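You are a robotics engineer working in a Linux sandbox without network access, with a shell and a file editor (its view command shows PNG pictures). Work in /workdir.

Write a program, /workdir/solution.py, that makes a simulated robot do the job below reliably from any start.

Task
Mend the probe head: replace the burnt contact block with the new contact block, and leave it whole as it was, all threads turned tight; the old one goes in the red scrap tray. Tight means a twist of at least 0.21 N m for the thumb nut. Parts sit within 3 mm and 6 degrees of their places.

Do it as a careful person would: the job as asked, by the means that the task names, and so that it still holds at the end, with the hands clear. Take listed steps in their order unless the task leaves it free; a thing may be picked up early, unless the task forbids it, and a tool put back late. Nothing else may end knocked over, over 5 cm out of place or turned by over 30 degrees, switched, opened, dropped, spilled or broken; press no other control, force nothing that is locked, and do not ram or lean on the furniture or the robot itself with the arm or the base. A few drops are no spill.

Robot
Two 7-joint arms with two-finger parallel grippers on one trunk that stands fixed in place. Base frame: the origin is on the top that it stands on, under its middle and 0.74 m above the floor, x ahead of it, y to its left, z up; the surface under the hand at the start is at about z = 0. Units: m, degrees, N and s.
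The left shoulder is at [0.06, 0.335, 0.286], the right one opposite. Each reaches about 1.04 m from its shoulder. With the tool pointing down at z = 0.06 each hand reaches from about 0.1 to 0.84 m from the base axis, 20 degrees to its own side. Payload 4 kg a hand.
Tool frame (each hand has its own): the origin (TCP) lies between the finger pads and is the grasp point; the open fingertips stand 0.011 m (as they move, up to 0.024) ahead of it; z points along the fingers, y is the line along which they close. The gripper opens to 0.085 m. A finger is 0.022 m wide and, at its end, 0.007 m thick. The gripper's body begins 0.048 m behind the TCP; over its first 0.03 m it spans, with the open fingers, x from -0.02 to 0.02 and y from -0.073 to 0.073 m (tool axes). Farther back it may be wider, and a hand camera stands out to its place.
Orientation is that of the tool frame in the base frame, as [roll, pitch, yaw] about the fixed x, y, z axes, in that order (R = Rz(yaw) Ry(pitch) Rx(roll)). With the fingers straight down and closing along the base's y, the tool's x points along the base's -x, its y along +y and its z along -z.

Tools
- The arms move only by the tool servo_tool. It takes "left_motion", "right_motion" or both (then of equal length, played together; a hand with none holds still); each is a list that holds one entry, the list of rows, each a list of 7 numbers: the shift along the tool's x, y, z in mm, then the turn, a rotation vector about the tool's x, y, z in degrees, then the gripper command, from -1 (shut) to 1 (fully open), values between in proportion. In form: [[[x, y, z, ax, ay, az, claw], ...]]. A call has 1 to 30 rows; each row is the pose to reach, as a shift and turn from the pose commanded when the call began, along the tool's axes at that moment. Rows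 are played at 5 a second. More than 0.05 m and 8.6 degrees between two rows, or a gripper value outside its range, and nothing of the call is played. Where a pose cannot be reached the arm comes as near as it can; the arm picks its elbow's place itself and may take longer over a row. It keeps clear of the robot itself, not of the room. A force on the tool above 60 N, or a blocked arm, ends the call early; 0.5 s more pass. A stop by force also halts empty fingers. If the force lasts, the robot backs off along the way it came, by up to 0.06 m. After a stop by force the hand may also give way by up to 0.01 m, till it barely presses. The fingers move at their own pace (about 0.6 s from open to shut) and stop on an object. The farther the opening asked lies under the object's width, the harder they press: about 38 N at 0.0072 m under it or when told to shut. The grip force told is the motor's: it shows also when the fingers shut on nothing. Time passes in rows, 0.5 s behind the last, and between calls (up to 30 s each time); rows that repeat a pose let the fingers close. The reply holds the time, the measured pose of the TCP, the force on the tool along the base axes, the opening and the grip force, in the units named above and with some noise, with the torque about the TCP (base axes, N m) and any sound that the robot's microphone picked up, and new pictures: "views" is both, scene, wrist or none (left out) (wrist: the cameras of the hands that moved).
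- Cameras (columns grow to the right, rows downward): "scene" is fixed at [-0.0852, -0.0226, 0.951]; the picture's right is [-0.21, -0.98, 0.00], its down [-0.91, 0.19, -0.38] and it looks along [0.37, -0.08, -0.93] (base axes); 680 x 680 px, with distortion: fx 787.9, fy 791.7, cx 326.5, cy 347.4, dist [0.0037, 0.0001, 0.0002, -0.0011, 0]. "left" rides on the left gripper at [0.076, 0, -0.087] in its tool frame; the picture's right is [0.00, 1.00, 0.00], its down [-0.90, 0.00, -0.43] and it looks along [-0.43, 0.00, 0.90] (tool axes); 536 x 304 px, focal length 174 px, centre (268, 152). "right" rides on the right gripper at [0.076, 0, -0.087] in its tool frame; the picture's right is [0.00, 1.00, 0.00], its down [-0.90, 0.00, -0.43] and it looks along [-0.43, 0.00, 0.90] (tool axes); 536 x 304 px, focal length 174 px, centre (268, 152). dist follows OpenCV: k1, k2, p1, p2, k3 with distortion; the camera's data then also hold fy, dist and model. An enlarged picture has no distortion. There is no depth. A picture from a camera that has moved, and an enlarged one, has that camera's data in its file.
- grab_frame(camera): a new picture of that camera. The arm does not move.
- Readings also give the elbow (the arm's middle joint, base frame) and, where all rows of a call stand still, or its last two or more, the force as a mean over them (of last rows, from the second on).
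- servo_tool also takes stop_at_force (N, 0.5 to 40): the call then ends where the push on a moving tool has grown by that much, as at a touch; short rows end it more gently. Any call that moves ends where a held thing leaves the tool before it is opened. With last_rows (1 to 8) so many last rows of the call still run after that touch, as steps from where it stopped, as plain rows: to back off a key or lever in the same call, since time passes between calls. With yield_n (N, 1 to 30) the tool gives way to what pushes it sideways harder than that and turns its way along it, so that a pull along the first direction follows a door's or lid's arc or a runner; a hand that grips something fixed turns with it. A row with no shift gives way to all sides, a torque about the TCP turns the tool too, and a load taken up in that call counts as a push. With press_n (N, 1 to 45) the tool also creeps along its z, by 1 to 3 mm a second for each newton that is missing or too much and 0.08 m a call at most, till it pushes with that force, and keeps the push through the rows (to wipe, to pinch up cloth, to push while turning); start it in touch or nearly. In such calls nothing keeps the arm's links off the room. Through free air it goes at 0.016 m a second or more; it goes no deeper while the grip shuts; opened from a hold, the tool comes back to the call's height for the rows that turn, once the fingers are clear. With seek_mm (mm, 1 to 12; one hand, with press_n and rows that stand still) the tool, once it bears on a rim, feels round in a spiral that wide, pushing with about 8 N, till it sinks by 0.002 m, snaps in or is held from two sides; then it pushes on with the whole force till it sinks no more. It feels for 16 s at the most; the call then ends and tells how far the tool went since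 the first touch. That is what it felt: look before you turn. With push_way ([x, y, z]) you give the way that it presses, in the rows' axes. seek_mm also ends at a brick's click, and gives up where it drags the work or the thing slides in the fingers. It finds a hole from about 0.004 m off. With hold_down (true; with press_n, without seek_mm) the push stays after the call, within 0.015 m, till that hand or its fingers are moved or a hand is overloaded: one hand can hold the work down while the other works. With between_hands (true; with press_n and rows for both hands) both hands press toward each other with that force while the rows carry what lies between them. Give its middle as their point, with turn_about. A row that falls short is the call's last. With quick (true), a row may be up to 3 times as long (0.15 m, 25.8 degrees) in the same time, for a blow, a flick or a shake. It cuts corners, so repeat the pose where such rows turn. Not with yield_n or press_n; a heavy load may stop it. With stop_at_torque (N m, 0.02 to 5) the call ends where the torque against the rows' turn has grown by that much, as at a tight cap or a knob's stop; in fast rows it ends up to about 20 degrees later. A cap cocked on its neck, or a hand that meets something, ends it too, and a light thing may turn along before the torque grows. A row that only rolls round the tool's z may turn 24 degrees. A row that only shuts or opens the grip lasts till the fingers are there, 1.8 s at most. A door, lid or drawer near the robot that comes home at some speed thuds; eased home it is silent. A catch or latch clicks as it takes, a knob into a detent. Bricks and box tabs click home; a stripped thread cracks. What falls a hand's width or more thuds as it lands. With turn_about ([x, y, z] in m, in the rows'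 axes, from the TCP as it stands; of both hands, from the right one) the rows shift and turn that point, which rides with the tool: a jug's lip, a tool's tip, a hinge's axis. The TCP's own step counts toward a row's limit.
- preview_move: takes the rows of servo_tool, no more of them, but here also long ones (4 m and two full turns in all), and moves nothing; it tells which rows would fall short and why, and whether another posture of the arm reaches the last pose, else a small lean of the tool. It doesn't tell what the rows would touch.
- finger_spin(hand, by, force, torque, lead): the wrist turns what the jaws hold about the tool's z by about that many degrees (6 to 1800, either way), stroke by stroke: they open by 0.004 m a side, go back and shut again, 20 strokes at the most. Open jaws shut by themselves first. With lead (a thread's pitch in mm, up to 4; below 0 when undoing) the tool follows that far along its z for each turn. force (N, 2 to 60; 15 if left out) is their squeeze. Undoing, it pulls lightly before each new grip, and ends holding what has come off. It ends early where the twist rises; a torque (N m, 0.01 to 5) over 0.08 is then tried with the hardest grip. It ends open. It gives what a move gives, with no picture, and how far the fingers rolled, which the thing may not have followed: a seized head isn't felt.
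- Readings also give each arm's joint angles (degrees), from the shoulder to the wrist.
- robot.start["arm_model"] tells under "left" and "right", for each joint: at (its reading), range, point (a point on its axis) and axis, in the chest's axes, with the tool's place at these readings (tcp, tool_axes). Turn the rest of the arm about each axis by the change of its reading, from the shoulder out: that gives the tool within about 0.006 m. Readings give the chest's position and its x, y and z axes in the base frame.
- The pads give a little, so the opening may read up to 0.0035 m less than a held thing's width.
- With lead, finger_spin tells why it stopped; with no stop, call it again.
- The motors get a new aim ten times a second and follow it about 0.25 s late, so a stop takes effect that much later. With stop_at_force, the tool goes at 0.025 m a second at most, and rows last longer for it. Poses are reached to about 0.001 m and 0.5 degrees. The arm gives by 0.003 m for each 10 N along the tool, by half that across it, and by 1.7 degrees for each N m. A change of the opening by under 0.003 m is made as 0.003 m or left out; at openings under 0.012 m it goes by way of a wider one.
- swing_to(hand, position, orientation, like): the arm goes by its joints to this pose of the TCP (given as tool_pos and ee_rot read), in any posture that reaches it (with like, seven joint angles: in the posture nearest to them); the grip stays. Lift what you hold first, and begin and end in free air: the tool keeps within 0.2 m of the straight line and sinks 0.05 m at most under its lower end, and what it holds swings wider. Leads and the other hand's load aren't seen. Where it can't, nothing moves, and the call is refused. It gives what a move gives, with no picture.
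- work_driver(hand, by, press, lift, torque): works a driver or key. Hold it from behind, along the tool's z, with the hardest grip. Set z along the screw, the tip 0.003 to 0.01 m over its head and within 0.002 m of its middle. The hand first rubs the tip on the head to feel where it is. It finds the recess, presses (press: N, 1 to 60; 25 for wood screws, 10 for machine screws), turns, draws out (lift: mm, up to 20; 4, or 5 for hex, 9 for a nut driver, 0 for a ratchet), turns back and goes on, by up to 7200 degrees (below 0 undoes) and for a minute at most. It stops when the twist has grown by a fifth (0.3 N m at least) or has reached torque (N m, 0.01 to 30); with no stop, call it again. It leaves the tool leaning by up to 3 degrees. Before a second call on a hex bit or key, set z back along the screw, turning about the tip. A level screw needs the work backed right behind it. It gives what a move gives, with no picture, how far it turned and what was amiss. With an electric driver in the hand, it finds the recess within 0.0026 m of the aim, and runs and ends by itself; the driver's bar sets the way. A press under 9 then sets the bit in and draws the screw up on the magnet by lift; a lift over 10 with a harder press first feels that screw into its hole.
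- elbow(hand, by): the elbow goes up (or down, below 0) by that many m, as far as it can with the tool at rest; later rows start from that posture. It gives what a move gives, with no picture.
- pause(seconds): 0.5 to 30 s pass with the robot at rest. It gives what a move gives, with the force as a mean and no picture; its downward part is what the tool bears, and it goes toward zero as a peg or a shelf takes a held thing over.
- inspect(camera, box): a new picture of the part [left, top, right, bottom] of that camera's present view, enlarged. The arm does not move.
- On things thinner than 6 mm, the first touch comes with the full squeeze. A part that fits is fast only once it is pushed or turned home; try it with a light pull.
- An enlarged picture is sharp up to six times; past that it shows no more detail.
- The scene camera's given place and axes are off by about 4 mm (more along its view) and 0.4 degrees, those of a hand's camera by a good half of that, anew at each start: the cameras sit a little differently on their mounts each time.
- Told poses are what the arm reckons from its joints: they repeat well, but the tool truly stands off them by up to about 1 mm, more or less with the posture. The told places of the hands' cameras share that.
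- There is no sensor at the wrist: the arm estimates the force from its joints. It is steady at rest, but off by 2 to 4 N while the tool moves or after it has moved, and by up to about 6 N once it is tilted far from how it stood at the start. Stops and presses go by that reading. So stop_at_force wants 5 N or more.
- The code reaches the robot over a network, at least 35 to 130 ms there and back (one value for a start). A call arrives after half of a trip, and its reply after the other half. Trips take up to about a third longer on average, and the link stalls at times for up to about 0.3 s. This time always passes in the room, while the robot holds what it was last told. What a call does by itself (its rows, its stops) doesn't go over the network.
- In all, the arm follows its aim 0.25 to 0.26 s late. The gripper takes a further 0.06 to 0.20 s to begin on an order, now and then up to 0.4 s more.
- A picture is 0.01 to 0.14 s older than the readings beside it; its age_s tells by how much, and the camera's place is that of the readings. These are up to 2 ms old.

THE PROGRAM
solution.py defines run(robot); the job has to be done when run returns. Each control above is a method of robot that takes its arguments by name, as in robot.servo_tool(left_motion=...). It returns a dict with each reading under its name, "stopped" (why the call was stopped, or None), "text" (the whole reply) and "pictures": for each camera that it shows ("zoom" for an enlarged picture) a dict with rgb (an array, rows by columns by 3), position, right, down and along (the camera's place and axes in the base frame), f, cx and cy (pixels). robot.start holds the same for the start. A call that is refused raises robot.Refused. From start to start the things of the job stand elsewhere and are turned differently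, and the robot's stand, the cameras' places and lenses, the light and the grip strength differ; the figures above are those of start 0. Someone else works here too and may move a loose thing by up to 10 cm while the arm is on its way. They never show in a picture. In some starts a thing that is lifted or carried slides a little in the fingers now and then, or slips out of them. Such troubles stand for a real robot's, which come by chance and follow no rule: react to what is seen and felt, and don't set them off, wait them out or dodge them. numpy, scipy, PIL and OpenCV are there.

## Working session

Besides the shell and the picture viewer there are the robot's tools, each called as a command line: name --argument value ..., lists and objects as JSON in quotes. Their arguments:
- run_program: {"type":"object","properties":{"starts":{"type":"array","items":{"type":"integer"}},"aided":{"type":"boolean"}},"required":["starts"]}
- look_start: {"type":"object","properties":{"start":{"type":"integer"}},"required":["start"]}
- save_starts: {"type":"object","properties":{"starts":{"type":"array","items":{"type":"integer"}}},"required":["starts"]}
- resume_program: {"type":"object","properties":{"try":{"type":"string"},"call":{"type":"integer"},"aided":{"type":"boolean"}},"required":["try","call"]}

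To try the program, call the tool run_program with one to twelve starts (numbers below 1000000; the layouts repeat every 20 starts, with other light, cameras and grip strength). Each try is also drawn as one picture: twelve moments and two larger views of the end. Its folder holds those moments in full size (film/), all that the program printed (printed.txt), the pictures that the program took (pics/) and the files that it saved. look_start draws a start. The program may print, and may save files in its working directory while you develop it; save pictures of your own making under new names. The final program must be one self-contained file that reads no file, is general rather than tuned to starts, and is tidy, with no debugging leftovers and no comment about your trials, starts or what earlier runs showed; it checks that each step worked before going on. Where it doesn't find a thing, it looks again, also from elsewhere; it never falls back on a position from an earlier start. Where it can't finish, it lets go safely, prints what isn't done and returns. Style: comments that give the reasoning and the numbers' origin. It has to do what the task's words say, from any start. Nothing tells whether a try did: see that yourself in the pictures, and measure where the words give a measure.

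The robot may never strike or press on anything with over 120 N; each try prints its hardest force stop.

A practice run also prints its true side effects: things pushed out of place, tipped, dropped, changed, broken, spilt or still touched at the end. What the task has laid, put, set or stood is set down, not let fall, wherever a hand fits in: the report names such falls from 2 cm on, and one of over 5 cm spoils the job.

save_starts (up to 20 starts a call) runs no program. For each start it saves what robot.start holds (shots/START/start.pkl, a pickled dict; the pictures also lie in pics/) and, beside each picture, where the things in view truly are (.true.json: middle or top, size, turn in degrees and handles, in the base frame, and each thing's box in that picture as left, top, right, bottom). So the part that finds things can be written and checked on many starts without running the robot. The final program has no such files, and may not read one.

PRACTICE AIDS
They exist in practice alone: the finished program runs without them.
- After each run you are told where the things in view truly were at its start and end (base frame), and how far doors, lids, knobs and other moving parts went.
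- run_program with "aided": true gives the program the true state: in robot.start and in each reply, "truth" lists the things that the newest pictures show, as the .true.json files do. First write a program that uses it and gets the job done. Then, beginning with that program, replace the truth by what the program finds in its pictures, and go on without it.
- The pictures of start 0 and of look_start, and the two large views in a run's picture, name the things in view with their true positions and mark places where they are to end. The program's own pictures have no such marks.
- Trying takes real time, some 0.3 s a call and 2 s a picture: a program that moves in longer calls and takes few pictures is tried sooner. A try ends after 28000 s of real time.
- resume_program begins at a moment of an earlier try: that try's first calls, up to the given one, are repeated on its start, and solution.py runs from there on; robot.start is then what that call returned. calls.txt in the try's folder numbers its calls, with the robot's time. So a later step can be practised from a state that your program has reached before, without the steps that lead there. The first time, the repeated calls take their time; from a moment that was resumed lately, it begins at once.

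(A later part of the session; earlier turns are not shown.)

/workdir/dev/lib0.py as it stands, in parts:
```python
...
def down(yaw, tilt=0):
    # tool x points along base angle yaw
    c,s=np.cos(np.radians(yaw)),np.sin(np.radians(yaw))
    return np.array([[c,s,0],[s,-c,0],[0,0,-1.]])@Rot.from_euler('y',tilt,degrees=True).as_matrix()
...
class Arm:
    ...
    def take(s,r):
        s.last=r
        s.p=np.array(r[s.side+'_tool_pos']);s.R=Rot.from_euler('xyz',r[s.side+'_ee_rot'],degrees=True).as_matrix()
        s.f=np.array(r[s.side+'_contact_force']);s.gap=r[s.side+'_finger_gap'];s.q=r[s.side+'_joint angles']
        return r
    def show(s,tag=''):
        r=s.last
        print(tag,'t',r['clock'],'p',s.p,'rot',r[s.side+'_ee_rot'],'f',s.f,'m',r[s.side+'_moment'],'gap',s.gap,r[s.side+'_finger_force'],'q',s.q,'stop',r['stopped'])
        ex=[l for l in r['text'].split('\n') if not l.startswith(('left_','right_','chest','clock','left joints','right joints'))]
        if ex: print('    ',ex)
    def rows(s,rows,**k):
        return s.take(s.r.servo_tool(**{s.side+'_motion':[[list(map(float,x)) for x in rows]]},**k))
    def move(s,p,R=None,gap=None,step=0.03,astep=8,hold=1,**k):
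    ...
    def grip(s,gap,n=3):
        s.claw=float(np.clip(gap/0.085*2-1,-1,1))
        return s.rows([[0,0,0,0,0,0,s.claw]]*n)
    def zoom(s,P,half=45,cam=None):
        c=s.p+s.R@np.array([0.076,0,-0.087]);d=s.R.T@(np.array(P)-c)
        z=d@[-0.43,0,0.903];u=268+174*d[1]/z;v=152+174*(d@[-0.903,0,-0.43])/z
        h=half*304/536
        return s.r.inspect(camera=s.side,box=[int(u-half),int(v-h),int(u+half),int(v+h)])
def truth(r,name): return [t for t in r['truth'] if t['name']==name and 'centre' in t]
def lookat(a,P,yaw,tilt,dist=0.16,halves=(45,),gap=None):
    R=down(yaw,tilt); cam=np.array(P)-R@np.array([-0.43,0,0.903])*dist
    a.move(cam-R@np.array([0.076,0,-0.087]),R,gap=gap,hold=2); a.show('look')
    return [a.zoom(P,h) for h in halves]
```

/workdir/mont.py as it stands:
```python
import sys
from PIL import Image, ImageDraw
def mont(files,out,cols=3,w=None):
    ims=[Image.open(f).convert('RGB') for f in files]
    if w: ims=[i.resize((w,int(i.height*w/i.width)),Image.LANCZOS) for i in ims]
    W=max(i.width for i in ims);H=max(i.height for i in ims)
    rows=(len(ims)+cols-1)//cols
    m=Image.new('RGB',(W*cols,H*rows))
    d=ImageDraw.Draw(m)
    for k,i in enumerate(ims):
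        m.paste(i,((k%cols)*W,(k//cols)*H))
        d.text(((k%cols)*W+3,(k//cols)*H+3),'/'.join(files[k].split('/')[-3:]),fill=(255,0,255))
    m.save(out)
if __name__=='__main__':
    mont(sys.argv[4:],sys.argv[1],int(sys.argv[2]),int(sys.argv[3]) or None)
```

```bash
cd /workdir; cut -c1-210 runs/007_start3/printed.txt | sed 's/ m \[/ m[/' | grep -v '^     ' | head -42
```

```text
 t 253.1 p [0.4419 0.0726 0.0304] rot [179.9, -0.2, 173.4] f [1.  0.1 0.5] m[-0.18, -0.26, 0.09] gap 0.028 36.7 q [29.0, 55.5, -32.5, 81.4, 33.5, 52.9, 102.8] stop None
down t 255.8 p [0.4415 0.0723 0.0259] rot [179.9, -0.2, 173.4] f [1.3 0.5 0.2] m[-0.2, -0.11, 0.07] gap 0.028 37.0 q [29.1, 55.9, -32.3, 81.6, 33.7, 52.3, 102.6] stop stopped in row 10 (right hand): the force 
at nut t 262.2 p [0.3523 0.085  0.068 ] rot [-180.0, -0.2, 173.4] f [-3.1 -2.7  0.6] m[0.12, -0.23, 0.07] gap 0.0452 0.0 q [34.5, 47.7, -34.1, 91.1, 31.9, 51.2, 93.1] stop None
wound t 264.8 p [0.3514 0.0861 0.0682] rot [179.9, 0.3, 22.9] f [-4.   0.9  0.7] m[-0.29, -0.5, -0.11] gap 0.0456 0.0 q [84.0, 51.1, 50.9, 93.0, -45.1, 58.7, 4.3] stop None
grip t 266.4 p [0.3539 0.0855 0.0691] rot [179.9, 0.2, 22.9] f [0.6 1.6 1.8] m[-0.58, -0.28, -0.14] gap 0.026 36.3 q [83.7, 51.1, 50.8, 92.8, -44.8, 58.7, 4.2] stop None
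turned t 272.3 p [0.3534 0.0851 0.0691] rot [-179.7, -0.2, -73.9] f [ 0.  -3.   3.6] m[-0.11, -0.66, -0.13] gap 0.026 37.1 q [20.7, 91.2, -106.5, 90.6, 91.4, 106.7, 175.3] stop None
pull t 274.9 p [0.3534 0.0851 0.0691] rot [-179.7, -0.1, -73.9] f [ 1.4 -1.1 -4.5] m[0.0, -0.69, -0.13] gap 0.026 36.6 q [20.6, 91.2, -106.5, 90.6, 91.4, 106.7, 175.3] stop None
[[0.44, 0.073, 0.008, 87.0], [0.353, 0.085, 0.05, 174.0]]
grip t 283.9 p [0.3529 0.0856 0.0723] rot [179.9, -0.1, -13.9] f [-0.4  0.9 -1.6] m[-0.23, -0.27, -0.1] gap 0.0276 36.9 q [86.2, 52.7, 55.9, 93.1, -48.4, 61.4, -30.0] stop None
turned t 288.9 p [0.3533 0.0861 0.0728] rot [-179.8, 0.0, -74.1] f [-1.5  1.2 -1.5] m[0.33, -0.51, 0.0] gap 0.0276 36.8 q [20.3, 89.5, -104.9, 90.2, 89.6, 104.9, 175.3] stop None
pull t 291.3 p [0.3533 0.0861 0.0728] rot [-179.8, -0.1, -74.1] f [-2.4 -1.1 -0.4] m[0.19, -0.41, 0.01] gap 0.0276 36.5 q [20.7, 90.6, -106.4, 90.2, 90.8, 106.5, 175.2] stop stopped in row 9 (right hand): the 
[[0.44, 0.073, 0.008, 87.0], [0.353, 0.085, 0.051, 115.0]]
grip t 300.3 p [0.3531 0.0858 0.0729] rot [179.9, -0.5, -14.2] f [-0.8 -1.   0.6] m[-0.38, -0.1, -0.17] gap 0.0276 36.6 q [86.7, 52.8, 56.4, 93.2, -48.5, 61.4, -30.2] stop None
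turned t 305.0 p [0.3532 0.0861 0.0733] rot [-179.6, -0.1, -73.9] f [-3.1 -0.1 -2. ] m[-0.15, -0.36, -0.08] gap 0.0276 36.5 q [19.7, 87.2, -101.8, 90.3, 87.4, 101.9, 175.5] stop None
pull t 307.1 p [0.3532 0.0861 0.0732] rot [-179.6, -0.1, -74.1] f [-1.7 -0.6 -0.6] m[-0.11, -0.38, -0.09] gap 0.0276 37.1 q [19.8, 87.6, -102.4, 90.4, 87.9, 102.5, 175.3] stop stopped in row 8 (right hand): th
[[0.44, 0.073, 0.008, 87.0], [0.353, 0.085, 0.052, 54.0]]
grip t 316.3 p [0.353  0.0855 0.0736] rot [-180.0, -0.4, -14.4] f [-2.8 -2.9  0.5] m[-0.01, -0.41, -0.05] gap 0.026 36.6 q [84.1, 50.3, 50.8, 93.1, -44.0, 58.3, -33.8] stop None
turned t 321.2 p [0.3535 0.086  0.074 ] rot [-179.8, 0.2, -74.4] f [-7.1 -3.1 -2.9] m[-0.51, -0.49, -0.09] gap 0.026 36.5 q [19.5, 87.2, -101.9, 90.3, 87.2, 101.7, 175.2] stop None
pull t 323.8 p [0.3535 0.086  0.074 ] rot [-179.8, 0.2, -74.2] f [-5.2 -1.3 -9.3] m[-0.38, -0.53, -0.06] gap 0.026 36.5 q [19.7, 87.9, -102.8, 90.4, 87.9, 102.6, 175.3] stop None
[[0.44, 0.073, 0.008, 87.0], [0.353, 0.085, 0.053, -6.0]]
grip t 333.3 p [0.3526 0.0857 0.0784] rot [-179.8, -0.1, -13.9] f [-1.1 -2.4 -0.3] m[0.03, -0.2, -0.07] gap 0.0276 37.0 q [88.3, 54.2, 60.8, 93.3, -51.7, 64.4, -27.5] stop None
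turned t 338.4 p [0.3532 0.0863 0.0786] rot [-179.8, 0.3, -74.2] f [-7.2 -5.6 -3.1] m[-0.18, -0.33, -0.08] gap 0.0276 37.0 q [19.7, 87.4, -103.1, 90.2, 87.6, 102.8, 175.3] stop None
pull t 340.7 p [0.3532 0.0863 0.0786] rot [-179.8, 0.5, -74.1] f [-6.1 -5.1 -1. ] m[-0.12, -0.33, -0.05] gap 0.0276 37.4 q [19.7, 88.2, -104.2, 90.4, 88.3, 103.7, 175.3] stop stopped in row 9 (right hand): the
[[0.44, 0.073, 0.008, 87.0], [0.353, 0.085, 0.054, -65.0]]
grip t 350.2 p [0.3529 0.0853 0.0786] rot [-179.6, 0.1, -14.2] f [-2.2 -3.3  1.7] m[-0.17, -0.41, -0.02] gap 0.0276 36.8 q [87.3, 53.2, 58.9, 93.3, -50.5, 63.3, -28.4] stop None
turned t 355.0 p [0.3533 0.0858 0.0789] rot [-179.9, 0.7, -74.4] f [-8.4 -5.1 -3.1] m[-0.22, -0.23, 0.01] gap 0.0276 37.1 q [19.2, 87.0, -102.6, 90.4, 87.0, 101.8, 175.4] stop None
pull t 357.2 p [0.3532 0.0858 0.0789] rot [-179.9, 0.8, -74.3] f [-8.2 -5.2 -0.8] m[-0.2, -0.37, 0.02] gap 0.0276 36.6 q [19.4, 87.7, -103.6, 90.5, 87.7, 102.8, 175.3] stop stopped in row 8 (right hand): the f
[[0.44, 0.073, 0.008, 87.0], [0.353, 0.085, 0.055, -126.0]]
grip t 366.3 p [0.3527 0.0854 0.079 ] rot [-179.8, 0.2, -14.5] f [-2.3 -1.9  2. ] m[-0.2, -0.28, -0.24] gap 0.026 37.0 q [88.4, 54.6, 61.6, 93.1, -52.4, 65.3, -27.5] stop None
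turned t 371.0 p [0.3532 0.0862 0.0795] rot [180.0, 0.6, -74.3] f [-5.8 -3.8 -2.1] m[-0.34, -0.1, 0.19] gap 0.026 36.8 q [19.5, 87.4, -103.2, 90.3, 87.4, 102.6, 175.4] stop None
pull t 373.6 p [0.3532 0.0862 0.0796] rot [180.0, 0.7, -74.3] f [-4.1 -1.3 -9.3] m[-0.26, -0.11, 0.2] gap 0.026 36.5 q [19.6, 87.9, -103.9, 90.3, 87.8, 103.2, 175.4] stop None
[[0.44, 0.073, 0.008, 87.0], [0.353, 0.085, 0.055, 173.0]]
grip t 383.3 p [0.3529 0.0856 0.0836] rot [-179.8, 0.0, -14.3] f [-1.3 -3.4  0.6] m[-0.05, -0.16, -0.16] gap 0.0276 36.6 q [85.9, 51.0, 55.3, 92.9, -46.7, 61.6, -31.4] stop None
turned t 388.1 p [0.3535 0.0857 0.085 ] rot [-179.6, 0.5, -74.3] f [-1.3 -1.  -0.8] m[0.08, -0.16, 0.14] gap 0.0276 36.8 q [19.7, 87.1, -103.9, 90.3, 87.4, 103.4, 175.2] stop None
pull t 390.6 p [0.3537 0.0863 0.0883] rot [-179.5, 0.4, -74.4] f [ 0.1 -1.1  0.4] m[0.23, -0.07, -0.19] gap 0.0276 36.9 q [19.9, 87.1, -104.5, 90.0, 87.6, 104.2, 175.0] stop None
[[0.44, 0.073, 0.008, 87.0], [0.353, 0.086, 0.061, 114.0]]
grip t 400.7 p [0.3539 0.0855 0.0849] rot [-179.4, -0.2, -14.3] f [ 2.  -0.7  0. ] m[-0.19, -0.11, -0.09] gap 0.0276 36.6 q [89.4, 54.8, 63.7, 93.4, -53.5, 66.2, -26.4] stop None
turned t 405.4 p [0.3535 0.0855 0.0853] rot [-179.7, 0.4, -74.3] f [ 0.  -0.1 -1.5] m[-0.06, -0.24, -0.05] gap 0.0276 37.1 q [19.5, 86.4, -103.0, 90.2, 86.6, 102.6, 175.3] stop None
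pull t 407.9 p [0.3526 0.0858 0.09  ] rot [-179.7, 0.4, -74.4] f [-0.8  1.3 -0.7] m[-0.18, -0.22, -0.33] gap 0.0276 36.5 q [19.7, 86.4, -103.8, 90.0, 86.6, 103.4, 175.1] stop None
[[0.44, 0.073, 0.008, 87.0], [0.352, 0.086, 0.061, 54.0]]
 t 415.2 p [0.4477 0.1223 0.0363] rot [-179.8, -0.1, 173.4] f [-2.4 -1.9 10. ] m[-0.04, 0.12, 0.17] gap 0.0276 37.2 q [21.0, 83.1, -86.9, 70.0, 82.4, 89.7, 82.6] stop None
down t 416.8 p [0.4483 0.1222 0.0363] rot [-179.9, 0.0, 173.4] f [0.1 0.3 2.9] m[0.01, 0.13, 0.1] gap 0.0276 36.5 q [20.9, 83.0, -86.7, 70.0, 82.2, 89.4, 82.7] stop stopped in row 5 (right hand): the force on 
```

```bash
cd /workdir/dev; cat > e4.py <<'E'
def run(robot):
    a=Arm(robot,'right'); a.claw=1
    c=np.array([0.359,0.133,0.039]); u=np.array([np.cos(np.radians(-97)),np.sin(np.radians(-97)),0]); v=np.array([-u[1],u[0],0])
    a.show()
    a.take(robot.elbow(hand='right',by=0.3)); a.show('elbow')
    a.move([c[0]-0.02,c[1],0.16],down(173),gap=0.085)
    lookat(a,c,173,0,0.2,(90,45))
    a.zoom(c+u*0.048,45);a.zoom(c-u*0.048,45)
    a.zoom([0.448,0.122,0.008],45)
    a.move([0.36,0.1,0.12],down(173,-40))
    a.move([0.37,0.1,0.06],down(173,-45),views='both');a.show()
    a.zoom([0.448,0.122,0.008],45);a.zoom([0.44,0.073,0.008],45)
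    a.move([0.36,0.1,0.14],down(173,0))
    a.move([c[0],c[1],0.12],down(83),gap=0.06); a.show()
    a.move([c[0],c[1],0.058],step=0.01,views='both'); a.show()
    a.zoom(c,90);a.zoom(c,45)
    a.grip(0);a.show('grip')
    a.move(a.p+[0,0,0.03],step=0.003,views='both'); a.show('up')
    r=a.zoom(c+[0,0,0.02],90);print(r['truth'])
    a.move(a.p+[0,0,0.02])
    P=c+u*0.19-v*0.1
    a.move([P[0],P[1],0.11]); a.move([P[0],P[1],0.03]); a.move([P[0],P[1],0.012],step=0.002,stop_at_force=6);a.show('down')
    a.grip(0.06);a.move([P[0],P[1],0.12],views='both')
    r=a.zoom([P[0],P[1],0.006],60);print(r['truth'])
    a.move([c[0],c[1],0.12],down(173),gap=0.085);
    lookat(a,c,173,0,0.2,(90,45))
    a.move([c[0],c[1],0.12],down(83),gap=0.045); a.show()
    a.move([c[0],c[1],0.063],step=0.01,views='both'); a.show()
    a.zoom(c,45)
    a.grip(0);a.show('grip')
    a.move(a.p+[0,0,0.03],step=0.003,views='both'); a.show('up')
    r=a.zoom(c+[0,0,0.03],45);print(r['truth'])
    a.move(a.p+[0,0,0.03])
    P=np.array([0.435,-0.176])
    a.move([P[0],P[1],0.12],down(150)); a.move([P[0],P[1],0.05]); a.move([P[0],P[1],0.03],step=0.002,stop_at_force=6);a.show('down')
    a.grip(0.04);a.move([P[0],P[1],0.12],views='both')
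    a.move([c[0],c[1],0.12],down(173),gap=0.085);
    lookat(a,c,173,0,0.2,(90,45))
    lookat(a,c,173,0,0.14,(45,))
    a.zoom(c+u*0.048,45);a.zoom(c-u*0.048,45)
    a.move([c[0],c[1],0.12]);a.move([c[0],c[1],0.12],down(83))
    a.zoom(c,45)
    a.move([c[0],c[1],0.12],down(173))
    a.move([c[0]-0.06,c[1],0.09],down(173,-40),views='both');a.show()
    a.zoom(c,90);a.zoom(c,45);a.zoom(c+u*0.048,45)
    a.move([c[0],c[1],0.15],down(173))
E
cat lib0.py e4.py > ../solution.py; tail -1 ../runs/007_start3/calls.txt
```

```text
94 419.6 s servo_tool
```

resume_program --try "007_start3" --call 94 --aided true

```text
start 3: the program ran to its end; ended at 494 s after 60 calls; force stops 0; side effects: none; picture: runs/008_start3/film.png
truly, at the start (base frame, m): new contact block middle [0.224, 0.091, 0.017], turned -147.0 degrees; clamp plate middle [0.359, 0.133, 0.039], turned -97.0 degrees; thumb nut middle [0.365, 0.181, 0.05], turned -97.0 degrees; thumb nut middle [0.353, 0.085, 0.05], turned -97.0 degrees; burnt contact block middle [0.359, 0.133, 0.04], turned -97.0 degrees; red scrap tray top [0.435, -0.176, 0.004], turned -120.0 degrees; leaflet middle [0.588, 0.197, 0.133], turned -88.0 degrees; red scrap tray middle [0.435, -0.176, 0.015], turned -120.0 degrees
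truly, at the end (base frame, m): new contact block middle [0.224, 0.091, 0.017], turned -147.0 degrees; clamp plate middle [0.236, -0.043, 0.003], turned -97.0 degrees; thumb nut middle [0.44, 0.073, 0.008], turned 87.0 degrees; thumb nut middle [0.448, 0.122, 0.008], turned -58.0 degrees; burnt contact block middle [0.435, -0.175, 0.021], turned -30.0 degrees; red scrap tray top [0.435, -0.176, 0.004], turned -120.0 degrees; leaflet middle [0.588, 0.197, 0.133], turned -88.0 degrees; red scrap tray middle [0.435, -0.176, 0.015], turned -120.0 degrees
 0.3, 83.3] f [-1.5 -0.6  0.2] m [0.06, -0.3, -0.07] gap 0.0452 0.2 q [52.8, 47.8, -7.4, 81.4, 6.9, 51.5, 21.1] stop None
grip t 462.9 p [0.3594 0.1337 0.0631] rot [-179.8, 0.2, 83.2] f [-1.5 -0.2  0.4] m [0.02, -0.32, -0.15] gap 0.016 37.1 q [52.8, 47.8, -7.4, 81.5, 6.9, 51.5, 21.1] stop None
up t 465.7 p [0.3591 0.1335 0.0931] rot [-179.8, 0.2, 83.2] f [-2.2  0.8 -0.7] m [-0.14, -0.54, -0.24] gap 0.016 36.9 q [52.6, 45.3, -7.8, 80.2, 6.7, 55.3, 21.2] stop None
[{'name': 'new contact block', 'centre': [0.224, 0.091, 0.017], 'size': [0.048, 0.028, 0.033], 'yaw': -147.0, 'tilt': 0, 'foot_top_z': [0.0, 0.033]}, {'name': 'clamp plate', 'centre': [0.236, -0.043, 0.003], 'size': [0.128, 0.04, 0.006], 'yaw': -97.0, 'tilt': 0, 'foot_top_z': [0.0, 0.006]}, {'name': 'thumb nut', 'centre': [0.44, 0.073, 0.008], 'size': [0.028, 0.028, 0.016], 'yaw': 87.0, 'tilt': 0, 'foot_top_z': [0.0, 0.016]}, {'name': 'thumb nut', 'centre': [0.448, 0.122, 0.008], 'size': [0.028, 0.028, 0.016], 'yaw': -58.0, 'tilt': 0, 'foot_top_z': [0.0, 0.016]}, {'name': 'burnt contact block', 'centre': [0.358, 0.133, 0.071], 'size': [0.048, 0.028, 0.033], 'yaw': -97.0, 'tilt': 0, 'foot_top_z': [0.054, 0.087]}, {'name': 'leaflet', 'centre': [0.588, 0.197, 0.133],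 'size': [0.42, 0.193, 0.265], 'yaw': -88.0, 'tilt': 0, 'foot_top_z': [0.0, 0.265]}, {'name': 'red scrap tray', 'centre': [0.435, -0.176, 0.015], 'size': [0.14, 0.11, 0.03], 'yaw': -120.0, 'tilt': 0, 'foot_top_z': [0.0, 0.03]}]
down t 473.1 p [ 0.435  -0.1749  0.0431] rot [179.9, 0.2, 149.8] f [-0.4 -0.1  1.4] m [-0.15, -0.16, -0.02] gap 0.016 36.6 q [7.6, 38.5, -21.2, 113.4, 25.1, 32.3, 103.7] stop stopped in row 7 (right hand): the force on the tool changed by as much as was asked; the commanded pose now lies on the row's line, as far along as the tool got
     ["stopped in row 7 (right hand): the force on the tool changed by as much as was asked; the commanded pose now lies on the row's line, as far along as the tool got"]
look t 480.3 p [0.3492 0.1345 0.1327] rot [-179.9, 0.1, 173.0] f [-1.6  0.1  1.6] m [-0.17, -0.43, -0.01] gap 0.0848 0.0 q [41.4, 45.3, -31.0, 78.7, 24.4, 62.8, 96.9] stop None
look t 482.1 p [0.3752 0.1315 0.0786] rot [180.0, 0.2, 173.0] f [-1.3  0.4 -0.2] m [-0.22, -0.28, 0.15] gap 0.0848 0.1 q [40.1, 50.5, -29.3, 79.1, 26.9, 57.2, 98.0] stop None
 t 492.0 p [0.2994 0.1336 0.0911] rot [-179.9, 40.2, 173.2] f [-1.9 -1.9  0.2] m [0.03, -0.58, 0.04] gap 0.0848 0.2 q [81.4, 46.1, -5.7, 97.3, 57.2, 56.1, 46.0] stop None
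```

```bash
cd /workdir; ls runs/008_start3/pics/*zoom.png | xargs -n1 basename | tr '\n' ' '; F=($(ls runs/008_start3/pics/*zoom.png)); python3 mont.py /tmp/a.png 3 0 ${F[@]:0:12};  python3 mont.py /tmp/b.png 3 0 ${F[@]:12:12}; grep -v "^\[{" runs/008_start3/printed.txt | grep -v '^     ' | cut -c1-190 | head -12
```

```text
116_zoom.png 117_zoom.png 118_zoom.png 119_zoom.png 120_zoom.png 123_zoom.png 124_zoom.png 128_zoom.png 129_zoom.png 132_zoom.png 139_zoom.png 142_zoom.png 143_zoom.png 146_zoom.png 149_zoom.png 158_zoom.png 159_zoom.png 161_zoom.png 162_zoom.png 163_zoom.png 166_zoom.png 169_zoom.png 170_zoom.png 171_zoom.png  t 419.6 p [0.4476 0.1224 0.1202] rot [-179.9, 0.0, 173.4] f [-0.7 -2.3 -1.3] m [0.32, -0.17, 0.07] gap 0.0456 0.0 q [21.9, 76.3, -90.4, 66.1, 77.5, 96.0, 84.8] stop None
elbow t 422.7 p [0.4483 0.1221 0.1202] rot [-179.9, 0.0, 173.4] f [-1.1  0.6 -0.3] m [-0.12, -0.37, -0.09] gap 0.0456 0.2 q [39.8, 50.0, -20.0, 67.1, 16.7, 65.7, 113.4] stop None
look t 425.5 p [0.3486 0.1347 0.1317] rot [-179.9, -0.1, 172.8] f [-2.6 -0.1 -1.5] m [-0.09, -0.53, -0.02] gap 0.0852 0.1 q [46.2, 43.4, -21.4, 78.9, 16.5, 60.9, 102.5] stop None
 t 429.4 p [0.3702 0.1005 0.0599] rot [179.9, 45.0, 172.7] f [-2.7  0.4  2.3] m [0.17, -0.6, -0.04] gap 0.0852 0.1 q [86.4, 50.1, 12.3, 102.9, 60.4, 41.9, 42.5] stop None
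 t 434.8 p [0.3594 0.1337 0.12  ] rot [-179.6, 0.1, 82.9] f [ 0.2 -0.6 -0.3] m [0.01, -0.26, 0.19] gap 0.0604 0.1 q [53.4, 43.1, -6.3, 78.7, 4.7, 58.7, 22.5] stop None
 t 437.0 p [0.3592 0.1327 0.0581] rot [-179.6, 0.1, 83.0] f [-0.2  0.7  1.7] m [-0.28, -0.24, -0.02] gap 0.0604 0.0 q [53.4, 48.0, -6.0, 82.0, 5.4, 50.6, 22.0] stop None
grip t 438.6 p [0.3592 0.1328 0.0585] rot [-179.6, 0.1, 83.0] f [-0.4  0.7  2.1] m [-0.3, -0.25, -0.02] gap 0.04 36.5 q [53.4, 47.9, -6.0, 82.0, 5.4, 50.6, 22.0] stop None
up t 441.4 p [0.359  0.1329 0.0882] rot [-179.6, 0.1, 83.0] f [-0.1  0.4 -0.5] m [-0.01, -0.11, -0.35] gap 0.04 37.0 q [53.2, 45.5, -6.4, 80.7, 5.3, 54.4, 22.1] stop None
down t 448.1 p [ 0.2371 -0.0433  0.0229] rot [-179.7, 0.0, 83.0] f [-0.9 -1.5 -0.6] m [0.14, -0.34, -0.06] gap 0.04 36.8 q [54.6, 35.0, -4.5, 127.0, 7.4, 18.3, 17.7] stop stopped in row 6 (r
look t 455.8 p [0.3488 0.134  0.1327] rot [180.0, 0.3, 173.0] f [-0.5  1.  -0.8] m [-0.04, -0.29, -0.18] gap 0.0852 0.0 q [41.9, 44.8, -29.9, 79.1, 23.7, 62.2, 97.3] stop None
 t 459.2 p [0.3593 0.1328 0.1197] rot [-179.8, 0.3, 83.2] f [-1.8  1.   0. ] m [-0.24, -0.52, 0.0] gap 0.0452 0.0 q [52.6, 43.2, -7.8, 78.8, 6.1, 58.8, 21.7] stop None
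 t 461.2 p [0.3597 0.1336 0.0629] rot [-179.8, 0.3, 83.3] f [-1.5 -0.6  0.2] m [0.06, -0.3, -0.07] gap 0.0452 0.2 q [52.8, 47.8, -7.4, 81.4, 6.9, 51.5, 21.1] stop None
```

View /tmp/a.png

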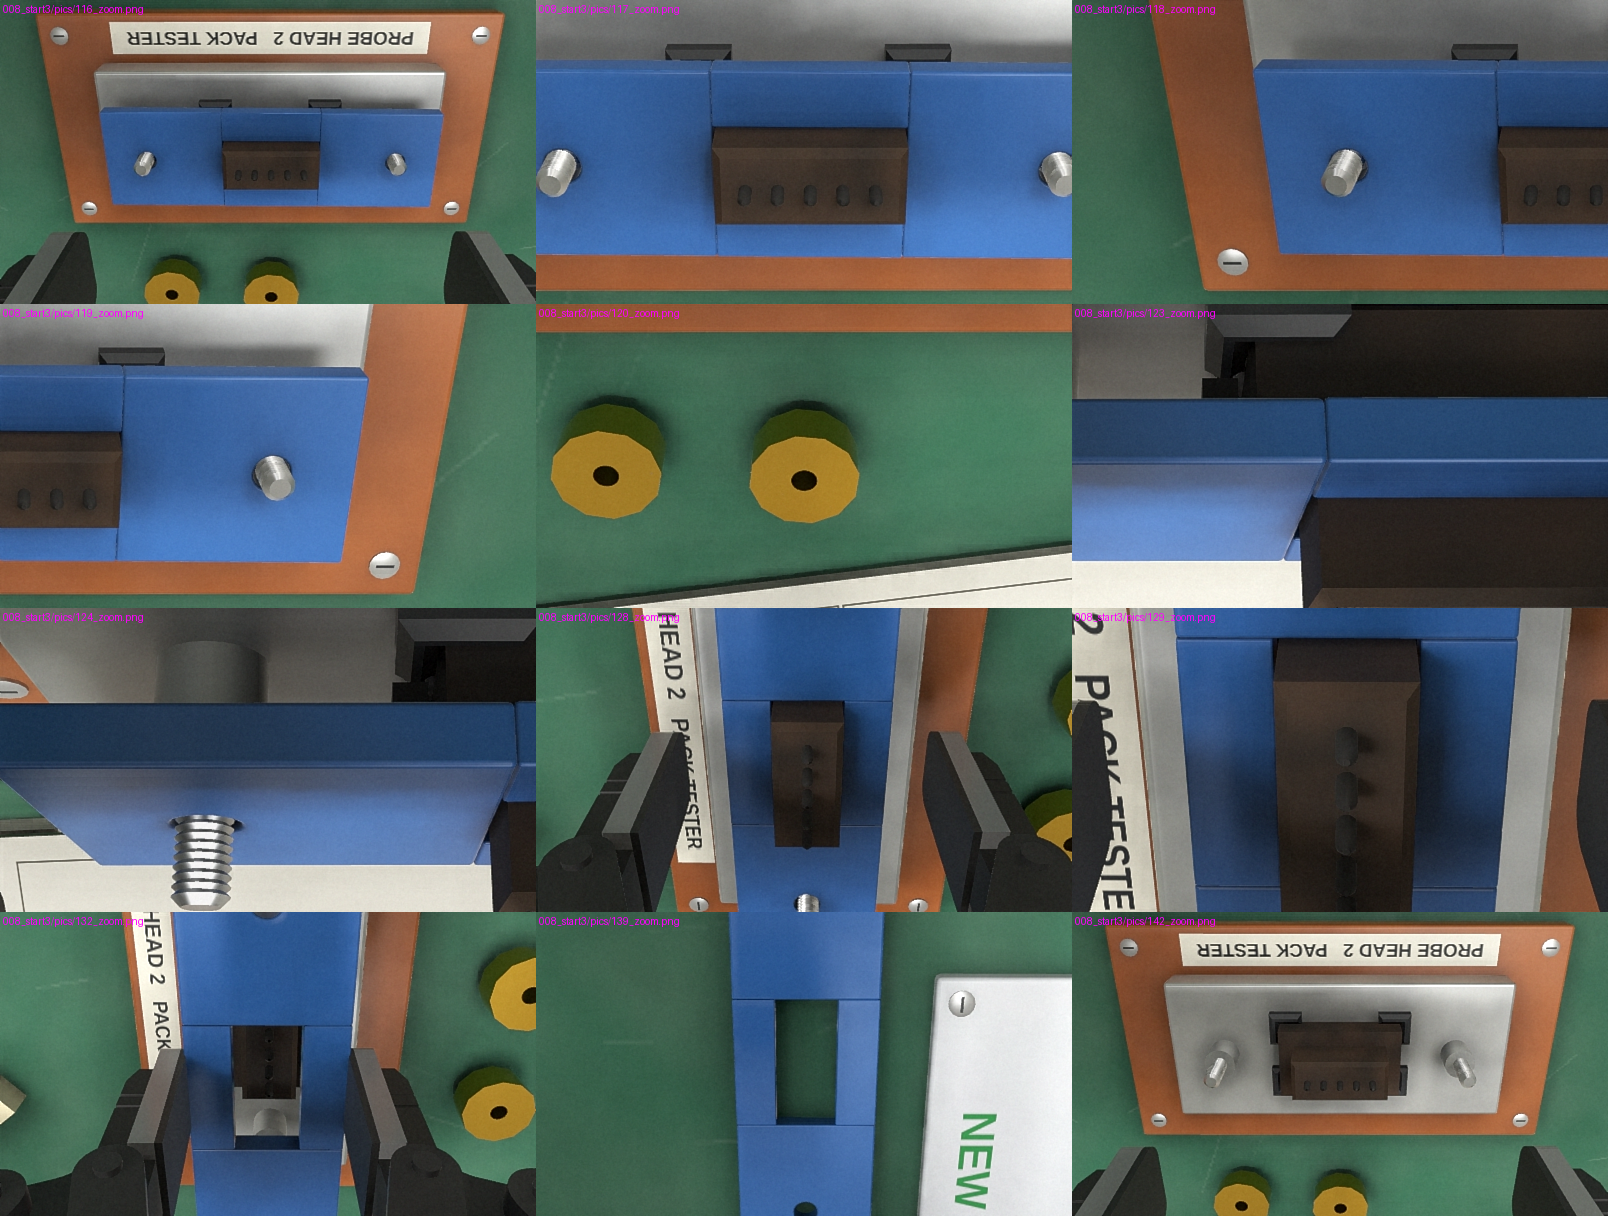

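View /tmp/b.png

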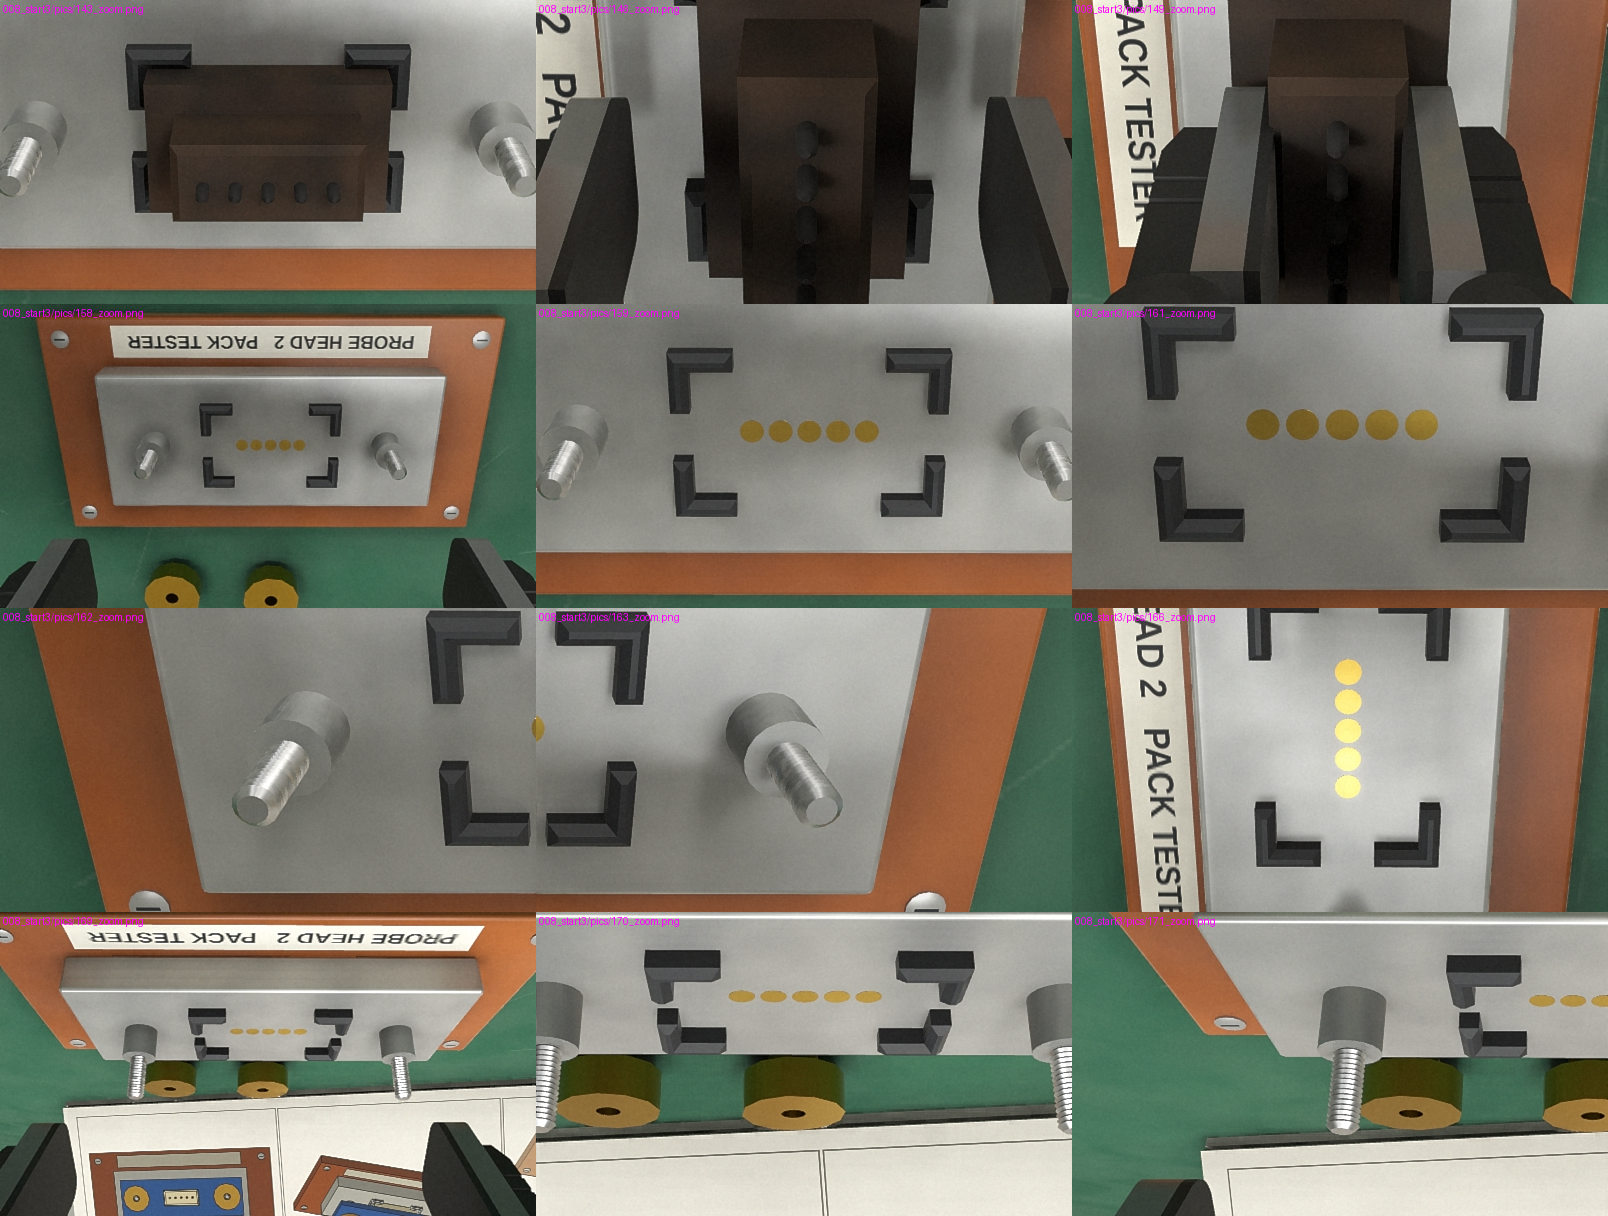

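```bash
cd /workdir/dev; cat >> lib0.py <<'E'
def exact(a,p,R=None,n=3):
    R=a.R if R is None else R
    for i in range(n):
        a.move(p,R,step=0.01,hold=1)
        e=np.array(p)-a.p; w=Rot.from_matrix(R@a.R.T).as_rotvec(degrees=True)
        print('   exact',np.round(e*1000,1),np.round(w,2))
        if np.linalg.norm(e)<0.00025 and np.linalg.norm(w)<0.2: break
def tt(r,name): return [t['centre']+[t['yaw'],t['tilt']] for t in truth(r,name)]
E
cat > e5.py <<'E'
def run(robot):
    a=Arm(robot,'right'); a.claw=1
    c=np.array([0.359,0.133,0.039]); u=np.array([np.cos(np.radians(-97)),np.sin(np.radians(-97)),0]); v=np.array([-u[1],u[0],0])
    B=np.array([0.224,0.091,0.017])
    a.move([B[0],B[1],0.12],down(123)); a.zoom(B,45)
    a.move([B[0],B[1],0.10],down(33),gap=0.045,views='wrist'); a.zoom(B,45)
    exact(a,[B[0],B[1],0.039],down(33)); a.zoom(B,45)
    a.grip(0); a.show('grip')
    a.move(a.p+[0,0,0.06]); a.move([c[0],c[1],0.10],down(83)); exact(a,[c[0],c[1],0.075],down(83)); a.zoom(c,90); a.zoom(c,45)
    a.move([c[0],c[1],0.058],step=0.002,stop_at_force=8);a.show('down')
    a.grip(0.04); a.move([c[0],c[1],0.12]); r=a.zoom(c,45); print(tt(r,'new contact block'))
    P=np.array([0.236,-0.043,0.003])
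    a.move([P[0],P[1],0.10],gap=0.055); exact(a,[P[0],P[1],0.0235],down(83)); a.zoom(P,90)
    a.grip(0); a.show('grip')
    a.move(a.p+[0,0,0.08]); a.move([c[0],c[1],0.10],down(83)); exact(a,[c[0],c[1],0.085],down(83)); a.take(robot.grab_frame(camera='right')) if 0 else robot.grab_frame(camera='right'); a.zoom(c,130)
    a.move([c[0],c[1],0.054],step=0.002,stop_at_force=8);a.show('down')
    a.grip(0.055); a.move([c[0],c[1],0.12]); r=a.zoom(c,90); print(tt(r,'clamp plate'))
    P=np.array([0.44,0.073,0.008])
    a.move([P[0],P[1],0.10],down(87+15),gap=0.045); exact(a,[P[0],P[1],0.028],down(87+15)); a.zoom(P,45)
    a.grip(0); a.show('grip');a.zoom(P,45)
    n=np.array([0.3651,0.181,0.05])
    a.move(a.p+[0,0,0.07]); a.move([n[0],n[1],0.10],down(83)); exact(a,[n[0],n[1],0.085],down(83)); a.zoom(n+[0,0,0.012],45)
    a.move([n[0],n[1],0.070],step=0.001,stop_at_force=6);a.show('down')
    r=a.zoom(n+[0,0,0.012],45); print(tt(r,'thumb nut'))
E
cat lib0.py e5.py > ../solution.py; tail -1 ../runs/008_start3/calls.txt
```

```text
154 494.3 s servo_tool
```

resume_program --try "008_start3" --call 154 --aided true

```text
start 3: the program ran to its end; ended at 558 s after 52 calls; force stops 0; side effects: probe nut0 is still touched; picture: runs/009_start3/film.png
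truly, at the start (base frame, m): new contact block middle [0.224, 0.091, 0.017], turned -147.0 degrees; clamp plate middle [0.359, 0.133, 0.039], turned -97.0 degrees; thumb nut middle [0.365, 0.181, 0.05], turned -97.0 degrees; thumb nut middle [0.353, 0.085, 0.05], turned -97.0 degrees; burnt contact block middle [0.359, 0.133, 0.04], turned -97.0 degrees; red scrap tray top [0.435, -0.176, 0.004], turned -120.0 degrees; leaflet middle [0.588, 0.197, 0.133], turned -88.0 degrees; red scrap tray middle [0.435, -0.176, 0.015], turned -120.0 degrees
truly, at the end (base frame, m): new contact block middle [0.359, 0.133, 0.041], turned -97.0 degrees; clamp plate middle [0.358, 0.132, 0.039], turned -97.0 degrees; thumb nut middle [0.365, 0.181, 0.056], turned 59.0 degrees; thumb nut middle [0.448, 0.122, 0.008], turned -58.0 degrees; burnt contact block middle [0.435, -0.175, 0.021], turned -30.0 degrees; red scrap tray top [0.435, -0.176, 0.004], turned -120.0 degrees; leaflet middle [0.588, 0.197, 0.133], turned -88.0 degrees; red scrap tray middle [0.435, -0.176, 0.015], turned -120.0 degrees
5 0.065 ] rot [179.8, -0.1, 83.4] f [-0.8 -1.  -0.5] m [-0.19, -0.33, -0.1] gap 0.016 36.7 q [53.6, 47.1, -6.1, 82.4, 6.0, 50.6, 21.9] stop stopped in row 9 (right hand): the force on the tool changed by as much as was asked; the commanded pose now lies on the row's line, as far along as the tool got
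     ["stopped in row 9 (right hand): the force on the tool changed by as much as was asked; the commanded pose now lies on the row's line, as far along as the tool got"]
[[0.359, 0.133, 0.041, -97.0, 0]]
   exact [0.4 0.  0.5] [-0.09  0.11  0.2 ]
   exact [0.  0.3 0.2] [-0.15 -0.38  0.2 ]
   exact [-0.4 -1.2  0.1] [ 0.41  0.05 -0.3 ]
grip t 526.7 p [ 0.2365 -0.042   0.0233] rot [179.9, 0.4, 83.3] f [-1.6  0.6  1.1] m [-0.05, -0.42, -0.03] gap 0.04 36.7 q [54.7, 35.1, -5.1, 126.6, 9.7, 19.0, 15.3] stop None
   exact [ 0.1 -0.6  0.6] [ 0.21  0.08 -0.3 ]
   exact [ 0.4  0.5 -0.5] [0.11 0.09 0.2 ]
   exact [ 0.1 -0.5 -0.3] [ 0.05 -0.41 -0.3 ]
down t 537.8 p [0.3594 0.1329 0.0593] rot [-179.8, 0.2, 83.1] f [-1.4 -0.7  0.2] m [0.05, -0.18, -0.24] gap 0.04 37.0 q [53.1, 48.0, -6.8, 81.9, 6.5, 50.8, 21.3] stop stopped in row 17 (right hand): the force on the tool changed by as much as was asked; the commanded pose now lies on the row's line, as far along as the tool got
     ["stopped in row 17 (right hand): the force on the tool changed by as much as was asked; the commanded pose now lies on the row's line, as far along as the tool got"]
[[0.358, 0.132, 0.039, -97.0, 0]]
   exact [ 0.3 -0.4  0.3] [ 0.1   0.02 -0.1 ]
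   exact [ 0.4 -0.6 -0.9] [-0.36  0.23  0.4 ]
   exact [-0.2  0.4  1.2] [ 0.1   0.02 -0.1 ]
grip t 548.5 p [0.4407 0.0725 0.0271] rot [-179.6, -0.1, 102.2] f [ 0.1 -0.4  0. ] m [0.11, -0.21, -0.05] gap 0.0268 36.9 q [39.6, 51.7, -12.0, 82.0, 12.3, 47.8, 46.7] stop None
   exact [-1.   1.1 -0.1] [0.11 0.09 0.2 ]
   exact [ 0.9 -0.5  0.1] [0.11 0.09 0.2 ]
   exact [-0.6 -0.2  0.2] [0.11 0.09 0.2 ]
down t 558.0 p [0.3658 0.1809 0.075 ] rot [-179.8, 0.0, 83.2] f [-0.1 -1.1  1. ] m [0.02, -0.15, -0.05] gap 0.026 36.9 q [54.9, 51.7, -8.1, 70.1, 7.2, 58.7, 19.5] stop stopped in row 11 (right hand): the force on the tool changed by as much as was asked; the commanded pose now lies on the row's line, as far along as the tool got
     ["stopped in row 11 (right hand): the force on the tool changed by as much as was asked; the commanded pose now lies on the row's line, as far along as the tool got"]
[[0.365, 0.181, 0.056, 59.0, 0], [0.448, 0.122, 0.008, -58.0, 0]]
```

```bash
cd /workdir/dev; cat > e6.py <<'E'
def run(robot):
    a=Arm(robot,'right'); a.claw=-1
    n=np.array([0.3651,0.181,0.05])
    for i in range(5):
        r=a.take(robot.finger_spin(hand='right',by=720,force=20,lead=1.0,torque=0.3)); a.show('spin')
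        r=a.zoom(n,45); print(tt(r,'thumb nut'))
        if a.last['stopped']: break
    print(a.last['text'])
    a.claw=0
    a.move(a.p+[0,0,0.04]);a.show()
    # settling test
    for d in ([5,0,0],[0,5,0],[-5,-5,0],[0.5,0,0],[0.5,0,0],[0,0.5,0],[0,0.5,0],[-1,-1,0]):
        p0=a.p.copy();R0=a.R.copy()
        a.rows([[*d,0,0,0,0]]); e=[R0.T@(a.p-p0)*1000]
        for k in range(3):
            a.rows([[0,0,0,0,0,0,0]]*3); e.append(R0.T@(a.p-p0)*1000)
        print(d,np.round(e,1).tolist())
E
cat lib0.py e6.py > ../solution.py; tail -1 ../runs/009_start3/calls.txt
```

```text
206 558.0 s inspect
```

resume_program --try "009_start3" --call 205 --aided true

```text
start 3: the program ran to its end; ended at 786 s after 41 calls; force stops 0; side effects: none; picture: runs/010_start3/film.png
truly, at the start (base frame, m): new contact block middle [0.224, 0.091, 0.017], turned -147.0 degrees; clamp plate middle [0.359, 0.133, 0.039], turned -97.0 degrees; thumb nut middle [0.365, 0.181, 0.05], turned -97.0 degrees; thumb nut middle [0.353, 0.085, 0.05], turned -97.0 degrees; burnt contact block middle [0.359, 0.133, 0.04], turned -97.0 degrees; red scrap tray top [0.435, -0.176, 0.004], turned -120.0 degrees; leaflet middle [0.588, 0.197, 0.133], turned -88.0 degrees; red scrap tray middle [0.435, -0.176, 0.015], turned -120.0 degrees
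truly, at the end (base frame, m): new contact block middle [0.359, 0.133, 0.041], turned -97.0 degrees; clamp plate middle [0.358, 0.133, 0.04], turned -97.0 degrees; thumb nut middle [0.365, 0.181, 0.049], turned -64.0 degrees; thumb nut middle [0.448, 0.122, 0.008], turned -58.0 degrees; burnt contact block middle [0.435, -0.175, 0.021], turned -30.0 degrees; red scrap tray top [0.435, -0.176, 0.004], turned -120.0 degrees; leaflet middle [0.588, 0.197, 0.133], turned -88.0 degrees; red scrap tray middle [0.435, -0.176, 0.015], turned -120.0 degrees
lled: 720.0', 'strokes: 5']
[[0.365, 0.181, 0.052, 60.0, 0], [0.448, 0.122, 0.008, -58.0, 0]]
spin t 723.5 p [0.3649 0.1805 0.0735] rot [-178.7, 1.1, -97.2] f [ 0. -1.  1.] m [0.06, 0.08, -0.09] gap 0.0392 0.0 q [73.1, 52.0, 27.1, 73.7, -24.1, 58.3, -140.2] stop None
     ['fingers rolled: 720.0', 'strokes: 5']
[[0.365, 0.181, 0.05, 60.0, 0], [0.448, 0.122, 0.008, -58.0, 0]]
spin t 749.6 p [0.3645 0.1804 0.0728] rot [-179.5, -1.7, 3.5] f [-1.   1.3  0.5] m [-0.05, -0.36, 0.01] gap 0.0392 0.0 q [60.9, 50.3, 2.5, 72.8, -1.0, 55.5, -55.3] stop the twist at the wrist rose to the torque asked for
     ['fingers rolled: 133.0', 'strokes: 3', 'stopped: the twist at the wrist rose to the torque asked for']
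[[0.365, 0.181, 0.049, -64.0, 0], [0.448, 0.122, 0.008, -58.0, 0]]
clock: 749.6
left_tool_pos: [0.2999, 0.5499, 0.3803]
left_ee_rot: [179.9, 0.1, -179.9]
left_contact_force: [-0.1, 2.1, -0.4]
left_mean force: [-0.17, 2.07, -0.31]
left_moment: [-0.36, -0.02, -0.12]
left_finger_gap: 0.0852
left_finger_force: 0.1
left_joint angles: [-100.1, 40.8, -112.4, 90.1, 38.6, 104.1, 172.6]
left_elbow: [-0.001, 0.5941, 0.6078]
right_tool_pos: [0.3645, 0.1804, 0.0728]
right_ee_rot: [-179.5, -1.7, 3.5]
right_contact_force: [-1.0, 1.3, 0.5]
right_mean force: [-1.04, 1.21, 0.49]
right_moment: [-0.05, -0.36, 0.01]
right_finger_gap: 0.0392
right_finger_force: 0.0
right_joint angles: [60.9, 50.3, 2.5, 72.8, -1.0, 55.5, -55.3]
right_elbow: [0.2218, -0.0489, 0.5541]
chest position: [0.0001, 0.0002, 0.286]
chest axes: [[1.0, 0.0, 0.0], [0.0, 1.0, 0.0], [0.0, 0.0, 1.0]]
fingers rolled: 133.0
strokes: 3
stopped: the twist at the wrist rose to the torque asked for
 t 750.9 p [0.3642 0.1803 0.1131] rot [-179.5, -1.7, 3.5] f [-0.7 -0.8  0. ] m [0.04, -0.33, 0.05] gap 0.0432 0.0 q [61.0, 47.3, 2.6, 70.8, -0.9, 60.5, -55.3] stop None
[5, 0, 0] [[5.8, -0.1, 0.3], [5.7, -0.3, 0.1], [5.6, -0.3, 0.2], [5.6, -0.3, 0.2]]
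[0, 5, 0] [[0.3, 4.9, 0.3], [0.3, 4.7, 0.3], [0.3, 4.7, 0.3], [0.3, 4.7, 0.3]]
[-5, -5, 0] [[-5.8, -4.9, -0.4], [-5.7, -4.7, -0.3], [-5.7, -4.7, -0.3], [-5.7, -4.7, -0.3]]
[0.5, 0, 0] [[1.2, 0.5, 0.0], [1.0, 0.5, 0.2], [1.0, 0.5, 0.2], [1.0, 0.5, 0.2]]
[0.5, 0, 0] [[0.0, 0.0, 0.0], [0.0, 0.0, 0.0], [0.0, 0.0, 0.0], [0.0, 0.0, 0.0]]
[0, 0.5, 0] [[0.0, 0.0, 0.0], [0.0, 0.0, 0.0], [0.0, 0.0, 0.0], [0.0, 0.0, 0.0]]
[0, 0.5, 0] [[0.0, 0.0, 0.0], [0.0, 0.0, 0.0], [0.0, 0.0, 0.0], [0.0, 0.0, 0.0]]
[-1, -1, 0] [[-1.2, -0.4, 0.2], [-1.1, -0.4, -0.0], [-1.1, -0.4, -0.0], [-1.0, -0.4, -0.0]]
```

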